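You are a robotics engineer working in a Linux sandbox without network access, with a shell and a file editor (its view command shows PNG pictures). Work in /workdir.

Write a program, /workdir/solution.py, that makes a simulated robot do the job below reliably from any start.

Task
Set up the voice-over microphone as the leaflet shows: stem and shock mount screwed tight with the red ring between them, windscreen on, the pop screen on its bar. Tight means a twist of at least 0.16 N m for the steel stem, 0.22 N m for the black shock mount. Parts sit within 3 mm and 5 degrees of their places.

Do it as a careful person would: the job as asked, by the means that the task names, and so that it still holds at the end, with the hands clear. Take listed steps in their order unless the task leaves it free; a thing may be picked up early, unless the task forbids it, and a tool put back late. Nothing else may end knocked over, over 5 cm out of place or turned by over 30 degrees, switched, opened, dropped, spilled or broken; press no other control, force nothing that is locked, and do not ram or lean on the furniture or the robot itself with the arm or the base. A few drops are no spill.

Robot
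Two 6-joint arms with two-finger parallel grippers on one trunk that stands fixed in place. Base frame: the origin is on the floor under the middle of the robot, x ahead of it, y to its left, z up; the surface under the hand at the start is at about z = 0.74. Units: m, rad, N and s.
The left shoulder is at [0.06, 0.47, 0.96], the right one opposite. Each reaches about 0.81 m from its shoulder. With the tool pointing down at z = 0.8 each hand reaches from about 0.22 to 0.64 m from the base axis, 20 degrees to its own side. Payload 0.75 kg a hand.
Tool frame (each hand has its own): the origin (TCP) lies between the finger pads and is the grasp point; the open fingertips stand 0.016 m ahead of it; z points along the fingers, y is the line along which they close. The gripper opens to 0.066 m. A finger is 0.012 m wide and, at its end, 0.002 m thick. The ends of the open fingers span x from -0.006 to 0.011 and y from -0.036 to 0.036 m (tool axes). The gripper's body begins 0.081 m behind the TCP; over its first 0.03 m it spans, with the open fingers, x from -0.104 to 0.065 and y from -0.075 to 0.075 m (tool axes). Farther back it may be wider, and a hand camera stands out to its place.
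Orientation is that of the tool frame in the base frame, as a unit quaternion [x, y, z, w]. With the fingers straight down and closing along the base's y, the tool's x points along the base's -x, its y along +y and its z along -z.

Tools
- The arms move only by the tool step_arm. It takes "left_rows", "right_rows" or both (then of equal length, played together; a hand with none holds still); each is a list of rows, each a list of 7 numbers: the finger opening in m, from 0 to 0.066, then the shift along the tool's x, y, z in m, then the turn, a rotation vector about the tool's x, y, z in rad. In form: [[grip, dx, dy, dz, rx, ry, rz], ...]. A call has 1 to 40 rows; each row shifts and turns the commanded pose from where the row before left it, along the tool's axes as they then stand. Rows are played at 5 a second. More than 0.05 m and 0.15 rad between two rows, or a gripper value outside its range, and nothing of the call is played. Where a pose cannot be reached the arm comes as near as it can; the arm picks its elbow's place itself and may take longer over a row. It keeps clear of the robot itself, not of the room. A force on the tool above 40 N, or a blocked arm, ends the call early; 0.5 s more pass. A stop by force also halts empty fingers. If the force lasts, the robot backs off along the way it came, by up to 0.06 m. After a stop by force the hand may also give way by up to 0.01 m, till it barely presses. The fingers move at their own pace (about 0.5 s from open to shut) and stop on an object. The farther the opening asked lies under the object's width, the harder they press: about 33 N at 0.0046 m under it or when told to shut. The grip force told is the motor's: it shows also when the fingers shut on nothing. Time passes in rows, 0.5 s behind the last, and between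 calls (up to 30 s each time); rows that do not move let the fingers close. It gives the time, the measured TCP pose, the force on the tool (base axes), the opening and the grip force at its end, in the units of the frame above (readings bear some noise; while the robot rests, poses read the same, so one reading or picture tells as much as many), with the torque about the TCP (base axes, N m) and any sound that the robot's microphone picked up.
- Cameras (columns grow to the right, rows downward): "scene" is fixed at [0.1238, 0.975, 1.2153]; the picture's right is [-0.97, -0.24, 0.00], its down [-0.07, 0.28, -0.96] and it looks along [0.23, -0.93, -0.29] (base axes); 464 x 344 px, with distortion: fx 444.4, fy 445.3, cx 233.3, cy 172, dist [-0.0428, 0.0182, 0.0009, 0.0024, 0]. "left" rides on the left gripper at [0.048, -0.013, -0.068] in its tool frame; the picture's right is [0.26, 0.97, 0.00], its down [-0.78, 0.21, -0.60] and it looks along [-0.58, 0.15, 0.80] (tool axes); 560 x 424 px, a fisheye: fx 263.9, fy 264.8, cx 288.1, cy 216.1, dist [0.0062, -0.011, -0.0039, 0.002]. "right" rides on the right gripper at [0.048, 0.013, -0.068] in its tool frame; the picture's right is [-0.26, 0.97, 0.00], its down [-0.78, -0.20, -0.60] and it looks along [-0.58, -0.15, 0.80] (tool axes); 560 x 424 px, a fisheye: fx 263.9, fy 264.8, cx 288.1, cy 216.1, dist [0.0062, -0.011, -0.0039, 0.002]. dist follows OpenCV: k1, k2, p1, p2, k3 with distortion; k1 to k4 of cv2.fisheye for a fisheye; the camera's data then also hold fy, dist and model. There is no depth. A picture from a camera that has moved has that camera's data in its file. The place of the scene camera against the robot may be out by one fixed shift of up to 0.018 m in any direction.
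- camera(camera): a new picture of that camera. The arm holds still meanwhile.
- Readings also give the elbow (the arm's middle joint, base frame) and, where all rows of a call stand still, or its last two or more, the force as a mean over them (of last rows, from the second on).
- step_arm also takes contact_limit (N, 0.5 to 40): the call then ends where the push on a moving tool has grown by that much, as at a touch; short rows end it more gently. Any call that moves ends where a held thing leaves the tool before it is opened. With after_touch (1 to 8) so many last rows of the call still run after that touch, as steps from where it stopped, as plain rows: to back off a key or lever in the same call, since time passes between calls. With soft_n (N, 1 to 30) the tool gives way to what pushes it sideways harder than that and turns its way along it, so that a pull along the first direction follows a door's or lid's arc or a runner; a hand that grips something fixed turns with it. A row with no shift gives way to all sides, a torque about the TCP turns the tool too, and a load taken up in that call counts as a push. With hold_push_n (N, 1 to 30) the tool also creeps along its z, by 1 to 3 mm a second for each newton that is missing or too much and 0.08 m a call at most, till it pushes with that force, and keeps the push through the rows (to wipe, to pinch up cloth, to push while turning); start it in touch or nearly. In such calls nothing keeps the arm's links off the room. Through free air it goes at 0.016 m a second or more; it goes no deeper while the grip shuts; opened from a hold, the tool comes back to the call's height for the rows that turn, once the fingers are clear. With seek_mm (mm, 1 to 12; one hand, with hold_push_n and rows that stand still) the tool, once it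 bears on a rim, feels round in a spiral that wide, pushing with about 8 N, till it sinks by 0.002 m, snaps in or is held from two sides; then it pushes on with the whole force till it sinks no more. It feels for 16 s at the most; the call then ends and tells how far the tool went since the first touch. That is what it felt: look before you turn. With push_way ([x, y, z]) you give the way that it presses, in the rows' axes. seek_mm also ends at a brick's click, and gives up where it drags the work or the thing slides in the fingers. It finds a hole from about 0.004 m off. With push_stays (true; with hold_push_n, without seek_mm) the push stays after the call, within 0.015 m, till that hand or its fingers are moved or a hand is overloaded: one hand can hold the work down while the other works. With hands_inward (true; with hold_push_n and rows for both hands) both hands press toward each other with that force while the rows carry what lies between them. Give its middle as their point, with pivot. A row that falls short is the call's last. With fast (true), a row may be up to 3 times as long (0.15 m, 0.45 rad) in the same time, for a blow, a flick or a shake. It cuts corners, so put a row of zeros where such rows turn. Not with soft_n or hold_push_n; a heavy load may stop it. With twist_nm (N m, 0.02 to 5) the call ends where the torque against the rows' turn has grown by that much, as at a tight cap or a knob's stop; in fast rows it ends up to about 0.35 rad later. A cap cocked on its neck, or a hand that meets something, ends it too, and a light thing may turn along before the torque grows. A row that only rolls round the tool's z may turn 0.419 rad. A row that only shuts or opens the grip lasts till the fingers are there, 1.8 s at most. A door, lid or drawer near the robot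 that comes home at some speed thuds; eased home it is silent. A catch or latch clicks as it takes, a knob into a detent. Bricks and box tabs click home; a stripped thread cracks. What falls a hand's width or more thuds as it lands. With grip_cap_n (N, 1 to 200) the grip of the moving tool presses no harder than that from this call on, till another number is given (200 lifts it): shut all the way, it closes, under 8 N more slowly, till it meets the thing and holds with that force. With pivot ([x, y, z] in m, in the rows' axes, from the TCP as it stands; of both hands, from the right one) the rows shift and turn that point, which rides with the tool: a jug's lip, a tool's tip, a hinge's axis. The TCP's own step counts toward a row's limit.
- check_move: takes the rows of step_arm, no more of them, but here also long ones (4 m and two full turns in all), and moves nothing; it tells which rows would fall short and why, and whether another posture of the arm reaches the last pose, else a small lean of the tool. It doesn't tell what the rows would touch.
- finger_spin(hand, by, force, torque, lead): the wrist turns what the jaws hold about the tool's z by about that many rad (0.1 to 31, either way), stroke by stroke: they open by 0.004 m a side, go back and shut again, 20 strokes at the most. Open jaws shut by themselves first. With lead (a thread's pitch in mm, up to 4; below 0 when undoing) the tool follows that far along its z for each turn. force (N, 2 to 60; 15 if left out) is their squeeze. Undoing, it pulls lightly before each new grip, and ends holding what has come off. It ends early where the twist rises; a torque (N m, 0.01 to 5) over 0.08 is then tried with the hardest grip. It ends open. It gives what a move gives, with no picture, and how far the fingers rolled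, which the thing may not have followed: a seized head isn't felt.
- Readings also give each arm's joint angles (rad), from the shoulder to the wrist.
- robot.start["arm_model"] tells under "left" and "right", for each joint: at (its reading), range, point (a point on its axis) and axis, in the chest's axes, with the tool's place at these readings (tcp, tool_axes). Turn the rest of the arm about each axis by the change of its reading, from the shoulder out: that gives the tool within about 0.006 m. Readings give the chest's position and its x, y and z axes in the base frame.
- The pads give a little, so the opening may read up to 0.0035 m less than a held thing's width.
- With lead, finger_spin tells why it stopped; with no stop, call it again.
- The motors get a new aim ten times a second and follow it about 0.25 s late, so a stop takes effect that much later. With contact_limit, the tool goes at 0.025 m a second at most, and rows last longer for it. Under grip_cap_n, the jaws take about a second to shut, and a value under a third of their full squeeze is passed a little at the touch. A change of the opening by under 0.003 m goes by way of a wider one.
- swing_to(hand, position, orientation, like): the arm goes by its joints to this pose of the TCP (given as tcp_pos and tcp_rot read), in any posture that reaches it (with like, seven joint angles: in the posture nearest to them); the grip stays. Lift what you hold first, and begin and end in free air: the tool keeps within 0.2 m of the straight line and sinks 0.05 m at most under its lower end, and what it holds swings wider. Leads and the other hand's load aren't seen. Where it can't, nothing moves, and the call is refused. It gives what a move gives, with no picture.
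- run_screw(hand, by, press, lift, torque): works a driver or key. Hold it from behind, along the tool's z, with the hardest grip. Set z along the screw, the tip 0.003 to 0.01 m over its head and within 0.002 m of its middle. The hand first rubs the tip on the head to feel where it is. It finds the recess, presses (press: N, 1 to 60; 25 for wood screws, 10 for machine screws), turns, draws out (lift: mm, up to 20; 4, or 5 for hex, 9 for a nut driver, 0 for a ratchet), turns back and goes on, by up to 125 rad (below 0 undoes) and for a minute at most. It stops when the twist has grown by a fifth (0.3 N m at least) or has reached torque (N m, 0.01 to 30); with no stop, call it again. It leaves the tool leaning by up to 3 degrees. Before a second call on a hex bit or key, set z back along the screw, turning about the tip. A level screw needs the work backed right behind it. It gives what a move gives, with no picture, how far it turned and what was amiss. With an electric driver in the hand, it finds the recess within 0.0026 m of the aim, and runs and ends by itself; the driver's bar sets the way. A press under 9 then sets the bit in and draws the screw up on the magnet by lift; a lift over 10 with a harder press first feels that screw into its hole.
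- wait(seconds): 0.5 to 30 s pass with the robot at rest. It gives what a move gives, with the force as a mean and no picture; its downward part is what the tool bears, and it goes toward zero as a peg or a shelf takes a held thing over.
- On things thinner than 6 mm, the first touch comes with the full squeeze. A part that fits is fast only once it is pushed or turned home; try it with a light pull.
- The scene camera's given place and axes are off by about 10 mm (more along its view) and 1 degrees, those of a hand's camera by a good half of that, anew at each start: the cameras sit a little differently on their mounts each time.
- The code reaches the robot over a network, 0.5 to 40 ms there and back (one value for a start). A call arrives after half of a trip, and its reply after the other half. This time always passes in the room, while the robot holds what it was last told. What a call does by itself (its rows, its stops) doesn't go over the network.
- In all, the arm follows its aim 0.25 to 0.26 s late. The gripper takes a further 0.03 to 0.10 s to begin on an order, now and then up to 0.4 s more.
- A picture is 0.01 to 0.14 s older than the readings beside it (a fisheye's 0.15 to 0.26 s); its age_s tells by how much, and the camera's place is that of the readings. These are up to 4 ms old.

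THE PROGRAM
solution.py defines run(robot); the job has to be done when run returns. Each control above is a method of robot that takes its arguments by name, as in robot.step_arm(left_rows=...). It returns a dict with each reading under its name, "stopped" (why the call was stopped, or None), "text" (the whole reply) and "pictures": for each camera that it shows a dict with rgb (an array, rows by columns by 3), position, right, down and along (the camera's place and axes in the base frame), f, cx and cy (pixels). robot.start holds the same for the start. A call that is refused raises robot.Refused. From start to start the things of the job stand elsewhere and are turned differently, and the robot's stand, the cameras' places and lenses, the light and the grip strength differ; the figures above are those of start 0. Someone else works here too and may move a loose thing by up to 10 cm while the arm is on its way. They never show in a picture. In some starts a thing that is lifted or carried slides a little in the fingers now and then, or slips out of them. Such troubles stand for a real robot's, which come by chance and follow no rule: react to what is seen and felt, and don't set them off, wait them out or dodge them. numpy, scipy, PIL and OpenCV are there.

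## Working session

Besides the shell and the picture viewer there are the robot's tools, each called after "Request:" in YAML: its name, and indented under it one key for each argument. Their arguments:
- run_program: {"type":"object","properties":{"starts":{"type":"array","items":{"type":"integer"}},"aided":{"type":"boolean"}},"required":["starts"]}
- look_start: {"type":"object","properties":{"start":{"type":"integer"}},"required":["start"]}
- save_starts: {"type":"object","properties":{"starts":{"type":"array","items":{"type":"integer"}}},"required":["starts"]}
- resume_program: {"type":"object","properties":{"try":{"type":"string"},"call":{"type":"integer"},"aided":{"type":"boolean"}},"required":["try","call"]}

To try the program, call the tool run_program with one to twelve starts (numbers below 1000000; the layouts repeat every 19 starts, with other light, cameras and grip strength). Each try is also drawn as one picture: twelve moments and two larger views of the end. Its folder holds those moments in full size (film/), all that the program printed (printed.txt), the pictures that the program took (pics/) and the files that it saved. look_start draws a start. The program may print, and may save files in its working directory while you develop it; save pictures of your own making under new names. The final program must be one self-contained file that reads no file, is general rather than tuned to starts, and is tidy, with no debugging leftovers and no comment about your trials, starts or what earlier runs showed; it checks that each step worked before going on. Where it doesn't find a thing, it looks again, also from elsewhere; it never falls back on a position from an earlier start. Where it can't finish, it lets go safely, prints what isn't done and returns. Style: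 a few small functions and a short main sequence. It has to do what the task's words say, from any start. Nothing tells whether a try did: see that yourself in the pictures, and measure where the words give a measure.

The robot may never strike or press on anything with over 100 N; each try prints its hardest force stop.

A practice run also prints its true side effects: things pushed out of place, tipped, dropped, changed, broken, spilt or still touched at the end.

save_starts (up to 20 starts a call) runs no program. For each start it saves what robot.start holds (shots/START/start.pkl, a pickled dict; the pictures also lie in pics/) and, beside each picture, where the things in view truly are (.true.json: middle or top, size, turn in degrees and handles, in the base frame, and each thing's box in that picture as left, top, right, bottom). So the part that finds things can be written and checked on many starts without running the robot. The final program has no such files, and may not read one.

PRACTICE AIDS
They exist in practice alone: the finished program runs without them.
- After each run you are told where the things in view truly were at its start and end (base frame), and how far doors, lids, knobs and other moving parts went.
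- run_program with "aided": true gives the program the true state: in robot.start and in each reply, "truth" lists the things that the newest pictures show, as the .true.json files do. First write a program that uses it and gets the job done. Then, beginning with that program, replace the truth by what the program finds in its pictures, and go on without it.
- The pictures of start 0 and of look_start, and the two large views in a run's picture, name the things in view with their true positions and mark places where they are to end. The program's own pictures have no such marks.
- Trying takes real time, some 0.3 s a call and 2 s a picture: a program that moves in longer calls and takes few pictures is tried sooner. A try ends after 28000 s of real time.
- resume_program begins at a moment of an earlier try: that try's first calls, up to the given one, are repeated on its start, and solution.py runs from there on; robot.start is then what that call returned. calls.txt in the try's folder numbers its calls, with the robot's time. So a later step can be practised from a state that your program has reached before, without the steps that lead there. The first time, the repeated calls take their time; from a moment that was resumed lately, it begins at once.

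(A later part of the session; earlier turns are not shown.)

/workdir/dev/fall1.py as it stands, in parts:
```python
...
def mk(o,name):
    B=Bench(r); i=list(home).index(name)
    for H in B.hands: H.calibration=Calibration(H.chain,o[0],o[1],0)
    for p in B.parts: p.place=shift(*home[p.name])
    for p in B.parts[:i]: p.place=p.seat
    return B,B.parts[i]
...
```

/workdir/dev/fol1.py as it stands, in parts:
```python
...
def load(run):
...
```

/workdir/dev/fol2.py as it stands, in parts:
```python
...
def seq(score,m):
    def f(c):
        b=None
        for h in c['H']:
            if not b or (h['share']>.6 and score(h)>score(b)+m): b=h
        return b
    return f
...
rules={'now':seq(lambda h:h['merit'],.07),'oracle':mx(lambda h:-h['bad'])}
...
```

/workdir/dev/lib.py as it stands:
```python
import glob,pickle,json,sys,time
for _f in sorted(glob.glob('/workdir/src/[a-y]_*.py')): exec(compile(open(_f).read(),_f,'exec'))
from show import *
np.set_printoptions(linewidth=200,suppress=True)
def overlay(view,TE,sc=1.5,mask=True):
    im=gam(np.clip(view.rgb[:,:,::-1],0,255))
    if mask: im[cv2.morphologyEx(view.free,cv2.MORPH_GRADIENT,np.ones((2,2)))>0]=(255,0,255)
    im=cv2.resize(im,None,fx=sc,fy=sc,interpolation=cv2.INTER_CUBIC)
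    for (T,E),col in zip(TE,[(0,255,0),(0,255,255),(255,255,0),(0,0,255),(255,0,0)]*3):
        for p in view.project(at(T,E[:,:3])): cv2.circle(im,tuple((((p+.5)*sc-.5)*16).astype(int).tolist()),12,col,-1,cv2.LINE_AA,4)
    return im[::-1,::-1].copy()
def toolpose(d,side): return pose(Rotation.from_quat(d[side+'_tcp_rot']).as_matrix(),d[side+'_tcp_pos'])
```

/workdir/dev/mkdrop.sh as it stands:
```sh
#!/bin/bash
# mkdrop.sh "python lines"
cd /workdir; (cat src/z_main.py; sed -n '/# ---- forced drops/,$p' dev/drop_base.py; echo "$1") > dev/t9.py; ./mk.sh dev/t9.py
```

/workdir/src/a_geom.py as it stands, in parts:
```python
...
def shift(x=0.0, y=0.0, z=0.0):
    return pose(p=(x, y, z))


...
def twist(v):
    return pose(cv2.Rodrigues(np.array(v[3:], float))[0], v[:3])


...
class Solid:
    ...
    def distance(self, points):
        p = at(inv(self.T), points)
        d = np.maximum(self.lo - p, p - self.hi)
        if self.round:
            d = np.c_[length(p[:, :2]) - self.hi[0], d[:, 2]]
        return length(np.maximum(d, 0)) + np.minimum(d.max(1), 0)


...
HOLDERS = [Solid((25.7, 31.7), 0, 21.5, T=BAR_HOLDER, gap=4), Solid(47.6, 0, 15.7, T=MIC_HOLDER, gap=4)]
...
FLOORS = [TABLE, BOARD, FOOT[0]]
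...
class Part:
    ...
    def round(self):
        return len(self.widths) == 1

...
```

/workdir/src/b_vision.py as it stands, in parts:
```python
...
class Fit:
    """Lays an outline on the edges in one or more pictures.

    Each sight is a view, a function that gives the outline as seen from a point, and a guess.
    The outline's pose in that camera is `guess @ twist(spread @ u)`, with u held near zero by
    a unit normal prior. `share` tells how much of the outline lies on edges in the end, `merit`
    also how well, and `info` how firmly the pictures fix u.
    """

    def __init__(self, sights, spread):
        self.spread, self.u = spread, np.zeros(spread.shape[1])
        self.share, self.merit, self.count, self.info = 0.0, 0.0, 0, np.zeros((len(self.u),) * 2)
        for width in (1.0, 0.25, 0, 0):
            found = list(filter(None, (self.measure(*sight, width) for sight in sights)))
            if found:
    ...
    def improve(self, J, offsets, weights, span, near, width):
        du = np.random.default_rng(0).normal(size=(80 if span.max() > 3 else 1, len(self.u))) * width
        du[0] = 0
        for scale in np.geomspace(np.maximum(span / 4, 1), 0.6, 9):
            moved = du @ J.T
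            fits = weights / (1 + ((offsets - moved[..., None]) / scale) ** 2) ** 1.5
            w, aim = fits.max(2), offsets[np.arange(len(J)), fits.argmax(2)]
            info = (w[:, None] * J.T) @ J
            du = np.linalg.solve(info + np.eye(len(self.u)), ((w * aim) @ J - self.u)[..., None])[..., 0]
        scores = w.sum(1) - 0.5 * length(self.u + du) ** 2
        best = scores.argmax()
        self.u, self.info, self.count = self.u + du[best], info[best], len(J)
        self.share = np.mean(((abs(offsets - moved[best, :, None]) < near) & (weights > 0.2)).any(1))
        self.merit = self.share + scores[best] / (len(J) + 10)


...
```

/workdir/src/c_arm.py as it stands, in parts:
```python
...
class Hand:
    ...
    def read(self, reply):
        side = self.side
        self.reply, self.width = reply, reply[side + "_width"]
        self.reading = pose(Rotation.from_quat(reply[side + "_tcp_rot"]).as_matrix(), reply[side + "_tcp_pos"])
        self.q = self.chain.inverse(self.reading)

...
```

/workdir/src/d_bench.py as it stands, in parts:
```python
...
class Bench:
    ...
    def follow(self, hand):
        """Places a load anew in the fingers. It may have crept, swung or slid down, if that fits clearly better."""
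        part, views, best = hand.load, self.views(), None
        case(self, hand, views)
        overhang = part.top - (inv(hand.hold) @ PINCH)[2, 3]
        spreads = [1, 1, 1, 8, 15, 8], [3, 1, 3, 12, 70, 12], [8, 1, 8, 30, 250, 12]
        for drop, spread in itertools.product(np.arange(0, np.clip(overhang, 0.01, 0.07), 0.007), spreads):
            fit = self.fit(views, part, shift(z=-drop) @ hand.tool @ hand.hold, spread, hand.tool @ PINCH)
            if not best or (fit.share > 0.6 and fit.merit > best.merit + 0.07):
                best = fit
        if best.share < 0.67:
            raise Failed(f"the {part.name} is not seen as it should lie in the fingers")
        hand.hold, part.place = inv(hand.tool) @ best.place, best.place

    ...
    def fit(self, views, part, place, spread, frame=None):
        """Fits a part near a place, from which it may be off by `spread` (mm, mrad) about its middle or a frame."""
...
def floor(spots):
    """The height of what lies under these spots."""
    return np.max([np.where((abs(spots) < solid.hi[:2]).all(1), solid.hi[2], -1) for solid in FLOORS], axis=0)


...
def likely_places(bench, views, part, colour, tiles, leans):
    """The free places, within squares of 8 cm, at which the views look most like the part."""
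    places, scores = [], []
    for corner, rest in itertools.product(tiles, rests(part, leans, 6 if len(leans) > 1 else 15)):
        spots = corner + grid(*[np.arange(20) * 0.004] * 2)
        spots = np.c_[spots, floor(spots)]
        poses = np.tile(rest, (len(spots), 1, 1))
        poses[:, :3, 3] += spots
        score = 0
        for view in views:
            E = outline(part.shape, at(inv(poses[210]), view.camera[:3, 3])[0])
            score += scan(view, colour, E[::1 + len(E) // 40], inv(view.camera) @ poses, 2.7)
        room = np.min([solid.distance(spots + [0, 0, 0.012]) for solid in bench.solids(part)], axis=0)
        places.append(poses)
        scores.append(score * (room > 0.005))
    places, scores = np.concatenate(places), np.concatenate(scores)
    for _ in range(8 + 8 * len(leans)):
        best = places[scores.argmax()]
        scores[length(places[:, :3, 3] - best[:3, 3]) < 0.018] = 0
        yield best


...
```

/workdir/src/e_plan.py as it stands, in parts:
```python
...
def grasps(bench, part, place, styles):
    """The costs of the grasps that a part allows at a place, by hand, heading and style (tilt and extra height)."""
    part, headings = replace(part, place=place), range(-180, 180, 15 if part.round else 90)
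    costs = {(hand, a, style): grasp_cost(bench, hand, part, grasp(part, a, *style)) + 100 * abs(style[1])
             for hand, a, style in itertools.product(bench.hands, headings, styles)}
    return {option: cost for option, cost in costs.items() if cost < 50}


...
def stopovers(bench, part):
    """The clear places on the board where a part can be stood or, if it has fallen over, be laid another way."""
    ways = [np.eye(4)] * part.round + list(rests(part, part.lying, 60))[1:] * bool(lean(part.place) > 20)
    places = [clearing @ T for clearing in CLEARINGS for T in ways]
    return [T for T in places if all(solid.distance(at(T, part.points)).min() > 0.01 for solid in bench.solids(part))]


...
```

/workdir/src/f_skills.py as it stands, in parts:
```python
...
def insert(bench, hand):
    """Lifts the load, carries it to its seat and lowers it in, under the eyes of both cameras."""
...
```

```bash
cd /workdir/dev && cat > fol4.py <<'EOF'
from fol2 import *
N=[c for c in R if not c['run'].startswith('032') or c['name']=='stem']
M=lambda K:(lambda h:(h['share']*h['n']+(h['merit']-h['share'])*(h['n']+10))/(h['n']+K))
for K in (20,25,30,40):
  for m in (.04,.05,.06):
    f=seq(M(K),m); s=''
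    for fake in (0,1):
        B=[(c,f(c)) for c in N if c['fake']==fake]
        acc=[(c,h) for c,h in B if h['share']>=.67]
        s+=f" | rej {len(B)-len(acc):2d} bad {sum(h['bad']>1 for c,h in acc):2d} vbad {sum(h['bad']>2 for c,h in acc):2d} mean {np.mean([min(h['bad'],2) for c,h in acc]):.3f}"
    print(K,m,s)
f=seq(M(25),.05)
for name in dict.fromkeys(c['name'] for c in N):
    C=[c for c in N if c['name']==name and not c['run'].startswith('032')]
    good=sorted(round(float(f(c)['share']),2) for c in C if f(c)['bad']<1 and not c['fake'])
    wrong=[]
    for c in C:
        H=[h for h in c['H'] if h['bad']>3]
        if H: wrong.append(f(dict(H=H))['share'])
    first=sorted(round(float(c['H'][0]['share']),2) for c in C if c['H'][0]['bad']<.5 and not c['fake'])
    print(name[:5],len(good),'low good',good[:7],'first',first[:5],'wrong pct',np.percentile(wrong,[10,50,90,100]).round(2) if wrong else '')
EOF
python fol4.py
```

```text
20 0.04  | rej  2 bad 19 vbad  2 mean 0.415 | rej  2 bad 24 vbad  8 mean 0.435
20 0.05  | rej  2 bad 18 vbad  2 mean 0.413 | rej  2 bad 27 vbad  8 mean 0.439
20 0.06  | rej  2 bad 17 vbad  2 mean 0.412 | rej  2 bad 27 vbad  8 mean 0.443
25 0.04  | rej  2 bad 18 vbad  2 mean 0.412 | rej  2 bad 25 vbad  8 mean 0.437
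25 0.05  | rej  2 bad 18 vbad  2 mean 0.411 | rej  3 bad 27 vbad  7 mean 0.439
25 0.06  | rej  2 bad 17 vbad  2 mean 0.410 | rej  3 bad 27 vbad  7 mean 0.443
30 0.04  | rej  2 bad 18 vbad  2 mean 0.411 | rej  2 bad 26 vbad  7 mean 0.437
30 0.05  | rej  2 bad 18 vbad  2 mean 0.411 | rej  3 bad 28 vbad  7 mean 0.440
30 0.06  | rej  2 bad 17 vbad  2 mean 0.406 | rej  3 bad 27 vbad  7 mean 0.442
40 0.04  | rej  3 bad 18 vbad  2 mean 0.407 | rej  2 bad 27 vbad  8 mean 0.437
40 0.05  | rej  2 bad 16 vbad  2 mean 0.404 | rej  3 bad 30 vbad  9 mean 0.448
40 0.06  | rej  3 bad 15 vbad  2 mean 0.401 | rej  3 bad 29 vbad  9 mean 0.447
stem 56 low good [0.69, 0.7, 0.72, 0.73, 0.73, 0.73, 0.74] first [0.6, 0.63, 0.64, 0.67, 0.69] wrong pct [0.37 0.47 0.65 0.84]
ring 58 low good [0.86, 0.86, 0.86, 0.86, 0.87, 0.88, 0.89] first [0.86, 0.86, 0.86, 0.86, 0.87] wrong pct [0.32 0.46 0.63 0.76]
shock 58 low good [0.75, 0.76, 0.77, 0.82, 0.82, 0.82, 0.83] first [0.75, 0.76, 0.77, 0.8, 0.82] wrong pct [0.22 0.27 0.61 0.86]
micro 60 low good [0.88, 0.89, 0.89, 0.91, 0.91, 0.92, 0.93] first [0.88, 0.89, 0.89, 0.91, 0.93] wrong pct [0.61 0.68 0.8  0.94]
winds 62 low good [0.72, 0.72, 0.76, 0.77, 0.78, 0.79, 0.79] first [0.72, 0.78, 0.78, 0.79, 0.83] wrong pct [0.19 0.27 0.42 0.68]
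bar 70 low good [0.72, 0.76, 0.79, 0.82, 0.82, 0.83, 0.83] first [0.72, 0.75, 0.79, 0.83, 0.84] wrong pct [0.66 0.74 0.81 0.91]
pop s 58 low good [0.83, 0.83, 0.83, 0.84, 0.84, 0.84, 0.85] first [0.83, 0.84, 0.84, 0.86, 0.87] wrong pct [0.31 0.43 0.54 0.78]
```

```bash
cd /workdir && grep -n merit src/*.py && python - <<'EOF'
p='src/b_vision.py'; s=open(p).read()
s=s.replace("self.merit = self.share + scores[best] / (len(J) + 10)","self.merit = (self.share * len(J) + scores[best]) / (len(J) + 30)")
s=s.replace('''`share` tells how much of the outline lies on edges in the end, `merit`
    also how well, and `info` how firmly the pictures fix u.''','''`share` tells how much of the outline lies on edges in the end, `merit`
    also how well and how much of it shows, and `info` how firmly the pictures fix u.''')
open(p,'w').write(s)
p='src/d_bench.py'; s=open(p).read()
s=s.replace('''            if not best or (fit.share > 0.6 and fit.merit > best.merit + 0.07):
                best = fit
        if best.share < 0.67:
''','''            if fit.share > 0.6 and (not best or fit.merit > best.merit + 0.05):
                best = fit
        if not best:
''')
open(p,'w').write(s)
EOF
cd dev && cat > fol5.py <<'EOF'
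from fol2 import *
N=[c for c in R if not c['run'].startswith('032')]
M=lambda h:(h['share']*h['n']+(h['merit']-h['share'])*(h['n']+10))/(h['n']+30)
def f(c):
    b=None
    for h in c['H']:
        if h['share']>.6 and (not b or M(h)>M(b)+.05): b=h
    return b
for c in N:
    h=f(c); w=rules['now'](c)
    if not c['fake'] and (not h or h['bad']>1): print(' ',c['run'],c['pic'],c['name'][:4],c['fake'],*[f"[{x['drop']*1e3:.0f}/{x['k']} s{x['share']:.2f} n{x['n']} m{M(x):.2f} e{x['e']:.1f} t{x['t']:.1f}]" if x else None for x in (h,w)])
# how close did a very wrong one come?
near=sorted(((max([M(x) for x in c['H'] if x['bad']>2.5 and x['share']>.6],default=0)-M(f(c)),c['run'],c['pic'],c['name'][:4]) for c in N if not c['fake'] and f(c) and f(c)['bad']<2),reverse=True)[:14]
print([(round(float(a),2),*b) for a,*b in near])
EOF
python fol5.py
```

```text
src/b_vision.py:96:    a unit normal prior. `share` tells how much of the outline lies on edges in the end, `merit`
src/b_vision.py:102:        self.share, self.merit, self.count, self.info = 0.0, 0.0, 0, np.zeros((len(self.u),) * 2)
src/b_vision.py:136:        self.merit = self.share + scores[best] / (len(J) + 10)
src/d_bench.py:61:            if not best or (fit.share > 0.6 and fit.merit > best.merit + 0.07):
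  028_248 94 bar 0 [7/2 s0.92 n104 m1.05 e6.0 t0.2] [7/2 s0.92 n104 m1.05 e6.0 t0.2]
  030_304 150 bar 0 [0/2 s0.84 n77 m0.84 e4.4 t0.2] [0/2 s0.84 n77 m0.84 e4.4 t0.2]
  031_371 59 shoc 0 None [0/0 s0.50 n198 m0.61 e1.2 t6.1]
  031_371 79 shoc 0 [7/1 s0.84 n300 m1.08 e3.3 t4.0] [7/1 s0.84 n300 m1.08 e3.3 t4.0]
  033_312 18 stem 0 [14/2 s0.85 n53 m0.82 e3.5 t1.0] [14/2 s0.85 n53 m0.82 e3.5 t1.0]
  033_317 101 pop  0 [0/0 s0.91 n158 m1.11 e3.9 t0.3] [0/0 s0.91 n158 m1.11 e3.9 t0.3]
  033_318 19 stem 0 [7/1 s0.91 n74 m0.91 e4.0 t1.1] [7/1 s0.91 n74 m0.91 e4.0 t1.1]
  035_405 105 bar 0 [0/1 s0.78 n124 m0.97 e9.5 t5.2] [0/1 s0.78 n124 m0.97 e9.5 t5.2]
  035_405 111 bar 0 [0/2 s0.66 n148 m0.84 e4.5 t2.4] [0/2 s0.66 n148 m0.84 e4.5 t2.4]
  035_411 94 pop  0 [0/1 s0.84 n208 m1.11 e3.5 t0.2] [0/1 s0.84 n208 m1.11 e3.5 t0.2]
[(0.02, '035_405', 111, 'bar'), (-0.01, '031_304', 73, 'micr'), (-0.04, '031_371', 120, 'bar'), (-0.06, '028_248', 94, 'bar'), (-0.08, '028_257', 58, 'shoc'), (-0.08, '035_405', 103, 'bar'), (-0.08, '033_317', 90, 'bar'), (-0.09, '028_255', 67, 'micr'), (-0.09, '030_333', 100, 'bar'), (-0.1, '030_304', 131, 'micr'), (-0.11, '033_312', 68, 'micr'), (-0.11, '028_248', 69, 'micr'), (-0.11, '028_254', 73, 'micr'), (-0.12, '030_304', 148, 'bar')]
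```

```bash
cd /workdir; grep -h "found bar\|plan bar\|FAILED\|fit:bar" runs/035_start405/dbg.txt | sed -n '/809 p111 942s] FAILED/,$p' | cut -c1-200; for p in 117 124; do grep "p$p .*match bar" runs/035_start405/dbg.txt | sort -k6 -r | head -4 | cut -c1-150; done; cd dev; python show.py 35_405 "[115,116,117,118]" 2 1.0
```

```text
[809 p111 942s] FAILED the bar is not seen as it should lie in the fingers
[848 p117 1005s] found bar [  70.05 -118.5     5.8    69.48  -68.97  -68.97] [([2, -109], -92.0, 93, [16, 29])]
[848 p117 1005s] plan bar 13.77 right [130, -90, 40] inf [-60.   120.15]
[851 p118 1043s]   fit fit:bar share 0.42 n 31 m 0.57 |u| 0.4 d [ 0.  -1.2 -0.   0.   0.  -5.5]
[851 p118 1043s] FAILED the bar is no longer where it was
[876 p124 1090s] found bar [ 79.64 -54.73   9.14  79.34 -62.3  -79.48] [([2, -109], -92.0, 93, [16, 29])]
[876 p124 1090s] FAILED no hand can get at the bar
[900 p130 1159s] found bar [ -80.05 -121.99    5.8    68.35   70.72   70.72] [([2, -109], -92.0, 93, [16, 29])]
[900 p130 1159s] plan bar 14.94 right [130, -90, 40] inf [-60.   120.15]
[903 p131 1197s]   fit fit:bar share 0.35 n 31 m 0.50 |u| 0.3 d [ 0.  -1.1 -0.   0.   0.  -3.8]
[903 p131 1197s] FAILED the bar is no longer where it was
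[928 p137 1243s] found bar [-69.99 -50.18   3.65  58.7   67.95  62.68] [([2, -109], -92.0, 93, [16, 29])]
[928 p137 1243s] FAILED no hand can get at the bar
[952 p143 1312s] found bar [-79.11 -54.33   4.69  59.26  71.82  63.98] [([2, -109], -92.0, 93, [16, 29])]
[952 p143 1312s] FAILED no hand can get at the bar
[848 p117 1005s] match bar 0.63 [  70.05 -118.5     5.8    69.48  -68.97  -68.97] 235
[848 p117 1005s] match bar 0.6 [ -77.6  -120.12    5.8    68.89   69.89   69.89] 206
[848 p117 1005s] match bar 0.59 [-114.84 -121.97    5.8    68.63   70.29   70.29] 289
[848 p117 1005s] match bar 0.58 [-69.82 -52.02   5.66  72.23  64.43  73.41] 196
[876 p124 1090s] match bar 0.72 [-70.07 -54.33   9.14  79.48  62.07  79.26] 317
[876 p124 1090s] match bar 0.72 [ 79.64 -54.73   9.14  79.34 -62.3  -79.48] 317
[876 p124 1090s] match bar 0.66 [ -79.82 -124.18    5.8    67.49   72.     72.  ] 257
[876 p124 1090s] match bar 0.66 [  69.56 -114.43    5.8    71.01  -66.52  -66.52] 257
```

View /workdir/pics/v.png

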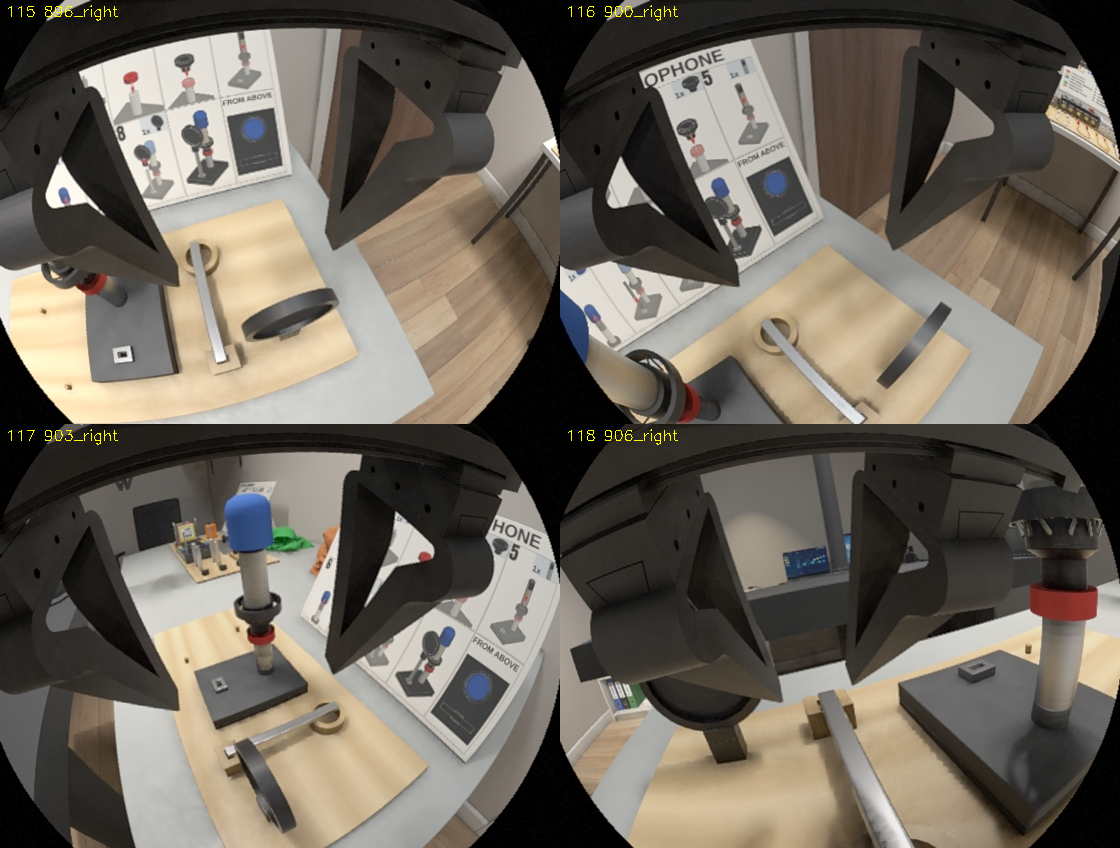

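```bash
cd /workdir/dev && export OMP_NUM_THREADS=1 OPENBLAS_NUM_THREADS=1; A="35_405:1 35_405:2 35_405:3 26_240:1 26_241:1 26_242:1 26_243:1 27_244:-1 27_245:-1 27_246:-1 27_247:-1"; timeout 280 python srch3.py $A | cut -c1-140; cd .. && python - <<'EOF'
p='src/d_bench.py'; s=open(p).read()
s=s.replace('''    return np.max([np.where((abs(spots) < solid.hi[:2]).all(1), solid.hi[2], -1) for solid in FLOORS], axis=0)
''','''    return np.max([np.where(solid.distance(np.insert(spots, 2, solid.hi[2], axis=1)) < 1e-4, solid.hi[2], -1)
                   for solid in FLOORS + HOLDERS], axis=0)
''')
s=s.replace('''        spots = np.c_[spots, floor(spots)]
''','''        ends = [floor(spots + side * part.top * rest[:2, 2]) for side in (-0.4, 0.4)]
        spots = np.c_[spots, np.maximum(floor(spots), np.mean(ends, axis=0))]
''')
open(p,'w').write(s)
EOF
cd dev; echo ---; timeout 290 python srch3.py $A | cut -c1-140
```

```text
---
```

```bash
cd /workdir/dev && export OMP_NUM_THREADS=1 OPENBLAS_NUM_THREADS=1; pgrep -af python | head; time timeout 500 python -u srch3.py 35_405:1 35_405:2 35_405:3 35_405:4 2>&1 | cut -c1-160
```

```text
35_405:1 bar e3 t90/93 yaw-2 good0.84#38 top[0.84, 0.83, 0.8, 0.8, 0.73] 92s
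35_405:2 bar e3 t90/93 yaw-2 good0.81#38 top[0.81, 0.8, 0.76, 0.72, 0.69] 93s
35_405:3 bar e3 t90/93 yaw-2 good0.86#38 top[0.86, 0.86, 0.81, 0.81, 0.65] 100s
35_405:4 bar e3 t90/93 yaw178 good0.82#38 top[0.82, 0.82, 0.79, 0.79, 0.74] 100s
real	3m45.048s
user	7m17.106s
sys	0m1.385s
```

```bash
cd /workdir && dev/mkdrop.sh "DROP, TIP = ('stem', 'microphone'), 0.35" && tail -5 dev/t9.py
```

```text
        a = rng.uniform(0, 2 * np.pi); c = (H.tool @ H.hold @ part.middle)[:3, 3]
        H.move(shift(*c) @ twist([*(-0.1 * c[:2]), 0.015, TIP * np.cos(a), TIP * np.sin(a), 0]) @ shift(*-c) @ H.tool)
        H.robot.step_arm(**{H.side + '_rows': [[min(H.width + 0.012, OPEN), 0, 0, 0, 0, 0, 0]] * 3})
        dbg('DROPPED', part.name)
DROP, TIP = ('stem', 'microphone'), 0.35
```

Request:
run_program:
  starts: [240,241,242,243,244,245,246,247]
  aided: true

```text
start 240: the program ran to its end; ended at 1183 s after 781 calls; force stops 0; side effects: none; picture: runs/036_start240/film.png
truly, at the start (base frame, m): red damper ring middle [0.337, 0.129, 0.755], turned -100.0 degrees; silver microphone middle [0.475, -0.195, 0.814], turned -90.0 degrees; blue windscreen middle [0.452, -0.257, 0.778], turned -84.0 degrees; flat steel bar middle [0.345, -0.19, 0.824], turned -90.0 degrees; round pop screen middle [0.355, -0.265, 0.806], turned -90.0 degrees; steel stem middle [0.345, 0.03, 0.789], turned -90.0 degrees; black shock mount middle [0.46, 0.07, 0.77], turned -90.0 degrees; microphone foot middle [0.415, -0.08, 0.764], turned -90.0 degrees; microphone parts board middle [0.415, -0.08, 0.755], turned -90.0 degrees; microphone leaflet middle [0.661, -0.113, 0.873], turned -87.0 degrees
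truly, at the end (base frame, m): red damper ring middle [0.45, -0.077, 0.835], turned -115.0 degrees; silver microphone middle [0.423, -0.217, 0.775], turned -60.0 degrees; blue windscreen middle [0.453, -0.255, 0.778], turned -84.0 degrees; flat steel bar middle [0.346, -0.188, 0.824], turned -90.0 degrees; round pop screen middle [0.356, -0.263, 0.806], turned -90.0 degrees; steel stem middle [0.449, -0.077, 0.81], turned -165.0 degrees; black shock mount middle [0.449, -0.077, 0.862], turned 42.0 degrees
Trouble: the stem has slipped out of the fingers.
The stem is fitted.
The ring is fitted.
The shock mount is fitted.
Trouble: the microphone has slipped out of the fingers.
Trouble: no hand can get at the microphone.
Trouble: no hand can get at the microphone.
Trouble: no hand can get at the microphone.
Trouble: no hand can get at the microphone.
Trouble: no hand can get at the microphone.
Giving up: the microphone could not be fitted.
Not done: microphone, windscreen, bar, pop screen.

start 241: the program ran to its end; ended at 1077 s after 829 calls; force stops 0; side effects: none; picture: runs/036_start241/film.png
truly, at the start (base frame, m): red damper ring middle [0.295, 0.16, 0.755], turned -90.0 degrees; silver microphone middle [0.425, -0.145, 0.814], turned -90.0 degrees; blue windscreen middle [0.415, -0.225, 0.778], turned -90.0 degrees; flat steel bar middle [0.295, -0.14, 0.824], turned -90.0 degrees; round pop screen middle [0.305, -0.215, 0.806], turned -90.0 degrees; steel stem middle [0.295, 0.08, 0.789], turned -90.0 degrees; black shock mount middle [0.403, 0.139, 0.77], turned -108.0 degrees; microphone foot middle [0.365, -0.03, 0.764], turned -90.0 degrees; microphone parts board middle [0.365, -0.03, 0.755], turned -90.0 degrees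; microphone leaflet middle [0.657, -0.088, 0.873], turned -97.0 degrees
truly, at the end (base frame, m): red damper ring middle [0.399, -0.031, 0.835], turned -43.0 degrees; silver microphone middle [0.398, -0.03, 0.926], turned -86.0 degrees; blue windscreen middle [0.399, -0.03, 0.984], turned -106.0 degrees; flat steel bar middle [0.325, -0.03, 0.83], turned -91.0 degrees; round pop screen middle [0.325, -0.03, 0.944], turned -91.0 degrees; steel stem middle [0.398, -0.03, 0.81], turned -159.0 degrees; black shock mount middle [0.398, -0.03, 0.862], turned 53.0 degrees; white dust filter middle [0.625, 0.535, 0.802], turned -90.0 degrees; black thumb nut middle [0.625, 0.485, 0.757], turned -90.0 degrees
Trouble: the stem has slipped out of the fingers.
The stem is fitted.
The ring is fitted.
The shock mount is fitted.
The microphone is fitted.
The windscreen is fitted.
The bar is fitted.
The pop screen is fitted.
The microphone is set up.

start 242: the program ran to its end; ended at 1341 s after 892 calls; force stops 0; side effects: none; picture: runs/036_start242/film.png
truly, at the start (base frame, m): red damper ring middle [0.445, 0.21, 0.755], turned -90.0 degrees; silver microphone middle [0.575, -0.095, 0.814], turned -90.0 degrees; blue windscreen middle [0.576, -0.177, 0.778], turned -63.0 degrees; flat steel bar middle [0.445, -0.09, 0.824], turned -90.0 degrees; round pop screen middle [0.455, -0.165, 0.806], turned -90.0 degrees; steel stem middle [0.445, 0.13, 0.789], turned -90.0 degrees; black shock mount middle [0.568, 0.186, 0.77], turned -23.0 degrees; microphone foot middle [0.515, 0.02, 0.764], turned -90.0 degrees; microphone parts board middle [0.515, 0.02, 0.755], turned -90.0 degrees
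truly, at the end (base frame, m): red damper ring middle [0.546, 0.023, 0.835], turned -47.0 degrees; silver microphone middle [0.608, -0.031, 0.772], turned -30.0 degrees; blue windscreen middle [0.576, -0.176, 0.778], turned -63.0 degrees; flat steel bar middle [0.445, -0.089, 0.824], turned -90.0 degrees; round pop screen middle [0.455, -0.164, 0.806], turned -90.0 degrees; steel stem middle [0.545, 0.024, 0.81], turned -83.0 degrees; black shock mount middle [0.545, 0.024, 0.862], turned 174.0 degrees; black thumb nut middle [0.595, 0.535, 0.757], turned -90.0 degrees; silver sleeve middle [0.66, 0.595, 0.792], turned -90.0 degrees; black thumb nut middle [0.655, 0.535, 0.757], turned -90.0 degrees
Trouble: the stem has slipped out of the fingers.
Trouble: the stem has slipped out of the fingers.
The stem is fitted.
The ring is fitted.
The shock mount is fitted.
Trouble: the microphone has slipped out of the fingers.
Trouble: no hand can get at the microphone.
Trouble: no hand can get at the microphone.
Trouble: no hand can get at the microphone.
Trouble: no hand can get at the microphone.
Trouble: no hand can get at the microphone.
Giving up: the microphone could not be fitted.
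Not done: microphone, windscreen, bar, pop screen.

start 243: the program ran to its end; ended at 1197 s after 860 calls; force stops 0; side effects: none; picture: runs/036_start243/film.png
truly, at the start (base frame, m): red damper ring middle [0.295, 0.21, 0.755], turned -90.0 degrees; silver microphone middle [0.425, -0.095, 0.814], turned -90.0 degrees; blue windscreen middle [0.418, -0.166, 0.778], turned -117.0 degrees; flat steel bar middle [0.295, -0.09, 0.824], turned -90.0 degrees; round pop screen middle [0.305, -0.165, 0.806], turned -90.0 degrees; steel stem middle [0.296, 0.146, 0.789], turned 22.0 degrees; black shock mount middle [0.41, 0.17, 0.77], turned -90.0 degrees; microphone foot middle [0.365, 0.02, 0.764], turned -90.0 degrees; microphone parts board middle [0.365, 0.02, 0.755], turned -90.0 degrees; microphone leaflet middle [0.639, -0.03, 0.873], turned -87.0 degrees
truly, at the end (base frame, m): red damper ring middle [0.397, 0.018, 0.835], turned -83.0 degrees; silver microphone middle [0.397, 0.019, 0.926], turned -158.0 degrees; blue windscreen middle [0.398, 0.019, 0.984], turned -125.0 degrees; flat steel bar middle [0.325, 0.019, 0.83], turned -91.0 degrees; round pop screen middle [0.325, 0.019, 0.944], turned -91.0 degrees; steel stem middle [0.397, 0.019, 0.81], turned 178.0 degrees; black shock mount middle [0.397, 0.019, 0.862], turned 73.0 degrees; black thumb nut middle [0.565, 0.535, 0.757], turned -90.0 degrees; white dust filter middle [0.625, 0.585, 0.802], turned -90.0 degrees; black thumb nut middle [0.625, 0.535, 0.757], turned -90.0 degrees
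Trouble: the stem has slipped out of the fingers.
The stem is fitted.
The ring is fitted.
The shock mount is fitted.
Trouble: the microphone has slipped out of the fingers.
The microphone is fitted.
The windscreen is fitted.
The bar is fitted.
The pop screen is fitted.
The microphone is set up.

start 244: the program ran to its end; ended at 1258 s after 953 calls; force stops 0; side effects: none; picture: runs/036_start244/film.png
truly, at the start (base frame, m): red damper ring middle [0.395, 0.16, 0.755], turned -90.0 degrees; silver microphone middle [0.525, -0.145, 0.814], turned -90.0 degrees; blue windscreen middle [0.513, -0.206, 0.778], turned 170.0 degrees; flat steel bar middle [0.395, -0.14, 0.824], turned -90.0 degrees; round pop screen middle [0.405, -0.215, 0.806], turned -90.0 degrees; steel stem middle [0.395, 0.08, 0.789], turned -90.0 degrees; black shock mount middle [0.51, 0.12, 0.77], turned -90.0 degrees; microphone foot middle [0.465, -0.03, 0.764], turned -90.0 degrees; microphone parts board middle [0.465, -0.03, 0.755], turned -90.0 degrees; microphone leaflet middle [0.716, -0.073, 0.873], turned -87.0 degrees
truly, at the end (base frame, m): red damper ring middle [0.495, -0.034, 0.835], turned -66.0 degrees; silver microphone middle [0.496, -0.033, 0.926], turned 146.0 degrees; blue windscreen middle [0.496, -0.033, 0.984], turned 126.0 degrees; flat steel bar middle [0.423, -0.032, 0.83], turned -92.0 degrees; round pop screen middle [0.423, -0.031, 0.944], turned -92.0 degrees; steel stem middle [0.495, -0.034, 0.81], turned -25.0 degrees; black shock mount middle [0.495, -0.034, 0.862], turned 80.0 degrees; silver sleeve middle [0.545, 0.545, 0.792], turned -90.0 degrees; black thumb nut middle [0.545, 0.485, 0.757], turned -90.0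 degrees; silver sleeve middle [0.545, 0.6, 0.792], turned -90.0 degrees; silver sleeve middle [0.61, 0.545, 0.792], turned -90.0 degrees; silver sleeve middle [0.61, 0.6, 0.792], turned -90.0 degrees; black thumb nut middle [0.665, 0.485, 0.757], turned -90.0 degrees
Trouble: the stem has slipped out of the fingers.
The stem is fitted.
The ring is fitted.
The shock mount is fitted.
Trouble: the microphone has slipped out of the fingers.
The microphone is fitted.
The windscreen is fitted.
The bar is fitted.
The pop screen is fitted.
The microphone is set up.

start 245: the program ran to its end; ended at 1366 s after 884 calls; force stops 0; side effects: mic foam on the floor; picture: runs/036_start245/film.png
truly, at the start (base frame, m): red damper ring middle [0.395, 0.16, 0.755], turned -90.0 degrees; silver microphone middle [0.525, -0.145, 0.814], turned -90.0 degrees; blue windscreen middle [0.497, -0.236, 0.778], turned 45.0 degrees; flat steel bar middle [0.395, -0.14, 0.824], turned -90.0 degrees; round pop screen middle [0.405, -0.215, 0.806], turned -90.0 degrees; steel stem middle [0.408, 0.07, 0.789], turned -148.0 degrees; black shock mount middle [0.51, 0.12, 0.77], turned -90.0 degrees; microphone foot middle [0.465, -0.03, 0.764], turned -90.0 degrees; microphone parts board middle [0.465, -0.03, 0.755], turned -90.0 degrees
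truly, at the end (base frame, m): red damper ring middle [0.496, -0.032, 0.835], turned -60.0 degrees; silver microphone middle [0.495, -0.031, 0.926], turned 160.0 degrees; blue windscreen middle [0.648, -0.524, 0.025], turned -3.0 degrees; flat steel bar middle [0.395, -0.14, 0.824], turned -90.0 degrees; round pop screen middle [0.405, -0.215, 0.806], turned -90.0 degrees; steel stem middle [0.495, -0.031, 0.81], turned 27.0 degrees; black shock mount middle [0.495, -0.031, 0.862], turned 85.0 degrees
Trouble: the stem has slipped out of the fingers.
The stem is fitted.
The ring is fitted.
The shock mount is fitted.
Trouble: the microphone has slipped out of the fingers.
The microphone is fitted.
Trouble: the windscreen is not found.
Trouble: the windscreen is not found.
Trouble: the windscreen is not found.
Trouble: the windscreen is not found.
Trouble: the windscreen is not found.
Trouble: the windscreen is not found.
Giving up: the windscreen could not be fitted.
Not done: windscreen, bar, pop screen.

start 246: the program ran to its end; ended at 1208 s after 855 calls; force stops 0; side effects: none; picture: runs/036_start246/film.png
truly, at the start (base frame, m): red damper ring middle [0.457, 0.129, 0.755], turned -79.0 degrees; silver microphone middle [0.575, -0.145, 0.814], turned -90.0 degrees; blue windscreen middle [0.565, -0.225, 0.778], turned -90.0 degrees; flat steel bar middle [0.445, -0.14, 0.824], turned -90.0 degrees; round pop screen middle [0.455, -0.215, 0.806], turned -90.0 degrees; steel stem middle [0.445, 0.08, 0.789], turned -90.0 degrees; black shock mount middle [0.56, 0.12, 0.77], turned -90.0 degrees; microphone foot middle [0.515, -0.03, 0.764], turned -90.0 degrees; microphone parts board middle [0.515, -0.03, 0.755], turned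 -90.0 degrees
truly, at the end (base frame, m): red damper ring middle [0.544, -0.033, 0.835], turned -56.0 degrees; silver microphone middle [0.509, -0.167, 0.765], turned -34.0 degrees; blue windscreen middle [0.564, -0.226, 0.778], turned -90.0 degrees; flat steel bar middle [0.444, -0.141, 0.824], turned -90.0 degrees; round pop screen middle [0.454, -0.215, 0.806], turned -90.0 degrees; steel stem middle [0.543, -0.033, 0.81], turned 90.0 degrees; black shock mount middle [0.543, -0.033, 0.862], turned 81.0 degrees; silver sleeve middle [0.595, 0.545, 0.792], turned -90.0 degrees; black thumb nut middle [0.595, 0.485, 0.757], turned -90.0 degrees; silver sleeve middle [0.595, 0.6, 0.792], turned -90.0 degrees; silver sleeve middle [0.66, 0.545, 0.792], turned -90.0 degrees; black thumb nut middle [0.655, 0.485, 0.757], turned -90.0 degrees; silver sleeve middle [0.66, 0.6, 0.792], turned -90.0 degrees
Trouble: the stem has slipped out of the fingers.
The stem is fitted.
The ring is fitted.
The shock mount is fitted.
Trouble: the microphone has slipped out of the fingers.
Trouble: no hand can get at the microphone.
Trouble: no hand can get at the microphone.
Trouble: no hand can get at the microphone.
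Trouble: no hand can get at the microphone.
Trouble: no hand can get at the microphone.
Giving up: the microphone could not be fitted.
Not done: microphone, windscreen, bar, pop screen.

start 247: the program ran to its end; ended at 1282 s after 961 calls; force stops 0; side effects: none; picture: runs/036_start247/film.png
truly, at the start (base frame, m): red damper ring middle [0.41, 0.129, 0.755], turned 51.0 degrees; silver microphone middle [0.525, -0.195, 0.814], turned -90.0 degrees; blue windscreen middle [0.515, -0.275, 0.778], turned -90.0 degrees; flat steel bar middle [0.395, -0.19, 0.824], turned -90.0 degrees; round pop screen middle [0.405, -0.265, 0.806], turned -90.0 degrees; steel stem middle [0.395, 0.03, 0.789], turned -90.0 degrees; black shock mount middle [0.51, 0.07, 0.77], turned -90.0 degrees; microphone foot middle [0.465, -0.08, 0.764], turned -90.0 degrees; microphone parts board middle [0.465, -0.08, 0.755], turned -90.0 degrees; microphone leaflet middle [0.724, -0.161, 0.873], turned -92.0 degrees
truly, at the end (base frame, m): red damper ring middle [0.497, -0.083, 0.835], turned 4.0 degrees; silver microphone middle [0.497, -0.082, 0.926], turned 42.0 degrees; blue windscreen middle [0.497, -0.082, 0.984], turned -120.0 degrees; flat steel bar middle [0.424, -0.081, 0.83], turned -91.0 degrees; round pop screen middle [0.424, -0.081, 0.944], turned -91.0 degrees; steel stem middle [0.496, -0.082, 0.81], turned 89.0 degrees; black shock mount middle [0.496, -0.082, 0.862], turned 86.0 degrees; silver sleeve middle [0.545, 0.495, 0.792], turned -90.0 degrees; silver sleeve middle [0.545, 0.55, 0.792], turned -90.0 degrees; black thumb nut middle [0.545, 0.435, 0.757], turned -90.0 degrees; silver sleeve middle [0.61, 0.495, 0.792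], turned -90.0 degrees; silver sleeve middle [0.61, 0.55, 0.792], turned -90.0 degrees; black thumb nut middle [0.605, 0.435, 0.757], turned -90.0 degrees
Trouble: the stem has slipped out of the fingers.
The stem is fitted.
The ring is fitted.
The shock mount is fitted.
Trouble: the microphone has slipped out of the fingers.
The microphone is fitted.
The windscreen is fitted.
The bar is fitted.
Trouble: the pop screen is not seen on its seat.
The pop screen is fitted.
The microphone is set up.
```

```bash
cd /workdir; cp -r src keep/src36; for s in 240 241 242 243 244 245 246 247; do echo "== $s"; grep -h "DROPPED\|plan stem\|plan micro\|found micro" runs/036_start$s/dbg.txt | awk '/found micro/{n++; if(n>4||n<3) next} {print}' | cut -c1-150; done; grep -h "found windscreen" runs/036_start245/dbg.txt | cut -c1-170 | head -4; python - <<'EOF'
import pickle
L=pickle.load(open('/workdir/runs/036_start245/log.pkl','rb')); last=None
for i,(n,kw,r) in enumerate(L['calls']):
    T={t['name']:t for t in r.get('truth',[])}
    w=T.get('blue windscreen'); m=T.get('silver microphone')
    k=(w['centre'],w['tilt']) if w else None
    if k!=last and i>600: print(i,n,r.get('time_s'),k,m and m['centre'],r.get('right_tcp_pos'))
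    last=k
EOF
```

```text
== 240
[41 p11 62s] plan stem 0.41 right [10, 60, 10] 0.4 [30.  0.]
[60 p16 103s] DROPPED stem
[85 p22 147s] plan stem 6.67 right [60, -30, 33] 6.7 [30.  0.]
[642 p76 812s] plan microphone 0.75 right [20, 45, 20] 0.8 [30.  0.]
[655 p79 832s] DROPPED microphone
[680 p85 874s] found microphone [  60.58 -109.34   34.38  119.66   30.67 -103.76] [([4, -140], -60.0, 100, [-3, 55])]
[704 p91 945s] found microphone [  60.52 -109.51   34.38  119.66   30.67 -103.76] [([4, -140], -60.0, 100, [-3, 55])]
== 241
[41 p11 63s] plan stem 0.69 right [10, 60, 10] 0.7 [30.  0.]
[54 p14 98s] DROPPED stem
[79 p20 144s] plan stem 7.23 left [70, -75, 25] 7.2 [30.  0.]
[627 p71 808s] plan microphone 0.73 right [20, 45, 20] 0.7 [30.  0.]
[640 p74 828s] DROPPED microphone
== 242
[41 p11 61s] plan stem 1.6 left [30, -45, 30] 1.6 [30.  0.]
[55 p14 102s] DROPPED stem
[80 p20 145s] plan stem 40.7 left [130, -15, 42] inf [-50.25  90.  ]
[104 p23 214s] plan stem 11.37 left [90, 0, 0] 19.0 [30.25 90.  ]
[125 p26 254s] plan stem 4.56 left [70, -75, 25] 4.6 [30.  0.]
[161 p35 327s] found microphone [  60.56 -115.14    0.      0.      0.     -0.09] [([60, -115], -90.0, 0, [0, 130])]
[161 p35 327s] plan stem 7.48 left [60, 0, 33] 7.5 [30.  0.]
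[749 p101 996s] plan microphone 2.61 right [50, 60, 50] 2.6 [30.  0.]
[766 p105 1024s] DROPPED microphone
[791 p111 1067s] found microphone [  52.14 -106.78   33.15  -44.91   91.3    37.51] [([93, -54], -30.0, 99, [-9, 56])]
== 243
[41 p11 62s] plan stem 0.34 left [0, -60, 0] 0.3 [30.  0.]
[55 p14 99s] DROPPED stem
[80 p20 144s] plan stem 23.16 left [80, 0, 10] inf [30.25 90.  ]
[102 p23 207s] plan stem 11.99 left [60, -120, 33] 12.0 [30.  0.]
[628 p73 824s] plan microphone 1.06 right [20, 45, 20] 1.1 [30.  0.]
[642 p76 848s] DROPPED microphone
[667 p82 893s] found microphone [ 101.52 -162.88   15.95  108.82   31.77 -108.82] [([45, -198], -58.0, 90, [-3, 34])]
[667 p82 893s] plan microphone 11.2 right [80, 0, 31] 11.2 [30.  0.]
== 244
[41 p11 63s] plan stem 1.11 right [30, 45, 30] 1.1 [30.  0.]
[57 p15 114s] DROPPED stem
[82 p21 159s] plan stem 9.57 left [90, 0, 10] 11.3 [30.25 90.  ]
[103 p24 223s] plan stem 3.9 left [50, -75, 42] 3.9 [30.  0.]
[724 p94 898s] plan microphone 1.14 right [30, 45, 30] 1.1 [30.  0.]
[737 p97 916s] DROPPED microphone
[762 p103 958s] found microphone [ 55.44 -99.64  32.76 109.79  42.15 -96.13] [([4, -143], -53.0, 99, [-6, 57])]
[762 p103 958s] plan microphone 20.58 right [90, -15, 45] 20.6 [30.  0.]
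== 245
[41 p11 62s] plan stem 1.1 right [30, 45, 30] 1.1 [30.  0.]
[54 p14 93s] DROPPED stem
[79 p20 138s] plan stem 1.1 right [30, 45, 30] 1.1 [30.  0.]
[660 p80 784s] plan microphone 1.31 right [30, 45, 30] 1.3 [30.  0.]
[673 p83 800s] DROPPED microphone
[698 p89 844s] found microphone [ 30.24 -76.08  15.95  92.32  50.85 -92.32] [([-6, -131], -33.0, 90, [-6, 38])]
[698 p89 844s] plan microphone 5.42 right [80, -15, 31] 5.4 [30.  0.]
== 246
[41 p11 60s] plan stem 1.41 right [30, 45, 30] 1.4 [30.  0.]
[57 p15 110s] DROPPED stem
[82 p21 153s] plan stem 1.11 right [30, 45, 30] 1.1 [30.  0.]
[713 p89 852s] plan microphone 1.74 right [40, 45, 40] 1.7 [30.  0.]
[729 p93 872s] DROPPED microphone
[754 p99 916s] found microphone [ 33.8  -79.73  15.95  92.43  50.74 -92.43] [([-4, -135], -34.0, 90, [-4, 35])]
[778 p105 986s] found microphone [ 33.98 -79.44  15.95  92.39  50.77 -92.39] [([-4, -135], -34.0, 90, [-4, 35])]
== 247
[41 p11 62s] plan stem 0.76 right [20, 45, 20] 0.8 [30.  0.]
[57 p15 99s] DROPPED stem
[82 p21 144s] plan stem 0.75 right [20, 45, 20] 0.7 [30.  0.]
[646 p76 791s] plan microphone 0.85 right [20, 45, 20] 0.9 [30.  0.]
[659 p79 810s] DROPPED microphone
[684 p85 854s] found microphone [ 32.59 -84.17  28.68 -15.93  97.12  13.86] [([92, -65], 103.0, 98, [-11, 50])]
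[684 p85 854s] plan microphone 15.23 right [130, 0, 42] inf [-92.49 138.73]
[713 p89 925s] plan microphone 2.08 left [60, -30, 30] 2.1 [30.  0.]
[41 p11 62s] found windscreen [  32.12 -206.58    0.      0.      0.     -0.4 ] [([32, -206], 45.0, 0, [0, 58])]
[79 p20 138s] found windscreen [  32.29 -206.51    0.      0.      0.     -0.67] [([32, -206], 45.0, 0, [0, 58])]
[698 p89 844s] found windscreen None [([183, -493], -3.0, 90, [-760, -689])]
[759 p104 980s] found windscreen None [([183, -493], -3.0, 90, [-760, -689])]
672 step_arm 800.4 ([0.659, -0.469, 0.115], 161) [0.459, -0.162, 0.765] [0.5145, -0.1403, 0.8939]
673 step_arm 804.6 ([0.648, -0.524, 0.025], 90) [0.459, -0.162, 0.765] [0.4933, -0.0256, 1.0125]
```

```bash
cd /workdir/dev && cat > fall2.py <<'EOF'
from fall1 import *
C=[((.415,-.08),[60.58,-109.34,34.38,119.66,30.67,-103.76],(.037,-.177)),((.515,.02),[52.14,-106.78,33.15,-44.91,91.3,37.51],(.061,-.197)),((.515,-.03),[33.8,-79.73,15.95,92.43,50.74,-92.43],(.05,-.195))]
def job(a):
    o,v,w=a; B,part=mk(o,'microphone'); part.place=twist(np.r_[np.array(v[:3])/1e3,np.radians(v[3:])]); B.parts[4].place=shift(*w)
    styles=list(itertools.product(range(0,131,10),np.array([0,.22,-.22])*part.top)); out=[]
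    f=lambda G:{(h.side[0],a,s[0],round(s[1]*1e3)):round(float(c),1) for (h,a,s),c in sorted(G.items(),key=lambda x:x[1])[:8]}
    G=grasps(B,part,part.place,styles); out.append(f'{o} takes {f(G)}')
    keys={(h,s) for h,a,s in G}
    for stop in [part.seat]+stopovers(B,part):
        H=grasps(B,part,stop,[s for h,s in keys]); out.append(f"   {((stop@part.middle)[:3,3]*1e3).round()} {np.degrees(np.arctan2(stop[1,2],stop[0,2])):.0f} {min([c for (h,a,s),c in H.items() if (h,s) in keys],default=np.inf):.1f}")
    return '\n'.join(out)
with Pool(2) as p: print('\n'.join(p.map(job,C)))
EOF
OMP_NUM_THREADS=1 python fall2.py
```

```text
(0.415, -0.08) takes {}
   [ 30.   0. 177.] 0 inf
   [-10.  90.  65.] 0 inf
   [-10.  90.  16.] 0 inf
   [-10.  90.  16.] 180 inf
   [-60. 195.  65.] 0 inf
   [-60. 195.  16.] -120 inf
   [-60. 195.  16.] -60 inf
   [-60. 195.  16.] 0 inf
   [-60. 195.  16.] 60 inf
   [-60. 195.  16.] 120 inf
   [-60. 195.  16.] 180 inf
(0.515, 0.02) takes {('r', 15, 130, -29): 7.7}
   [ 30.   0. 177.] 0 inf
   [-10.  90.  65.] 0 inf
   [-10.  90.  16.] 0 inf
   [-10.  90.  16.] 180 inf
   [-60. 195.  65.] 0 inf
   [-60. 195.  16.] -120 inf
   [-60. 195.  16.] -60 inf
   [-60. 195.  16.] 0 inf
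   [-60. 195.  16.] 60 inf
   [-60. 195.  16.] 120 inf
   [-60. 195.  16.] 180 inf
(0.515, -0.03) takes {('r', 0, 100, 0): 8.2, ('r', 0, 90, -29): 36.8}
   [ 30.   0. 177.] 0 4.9
   [-10.  90.  65.] 0 inf
   [-10.  90.  16.] 0 inf
   [-10.  90.  16.] 180 inf
   [-60. 195.  65.] 0 inf
   [-60. 195.  16.] -120 inf
   [-60. 195.  16.] -60 inf
   [-60. 195.  16.] 0 inf
   [-60. 195.  16.] 60 inf
   [-60. 195.  16.] 120 inf
   [-60. 195.  16.] 180 inf
```

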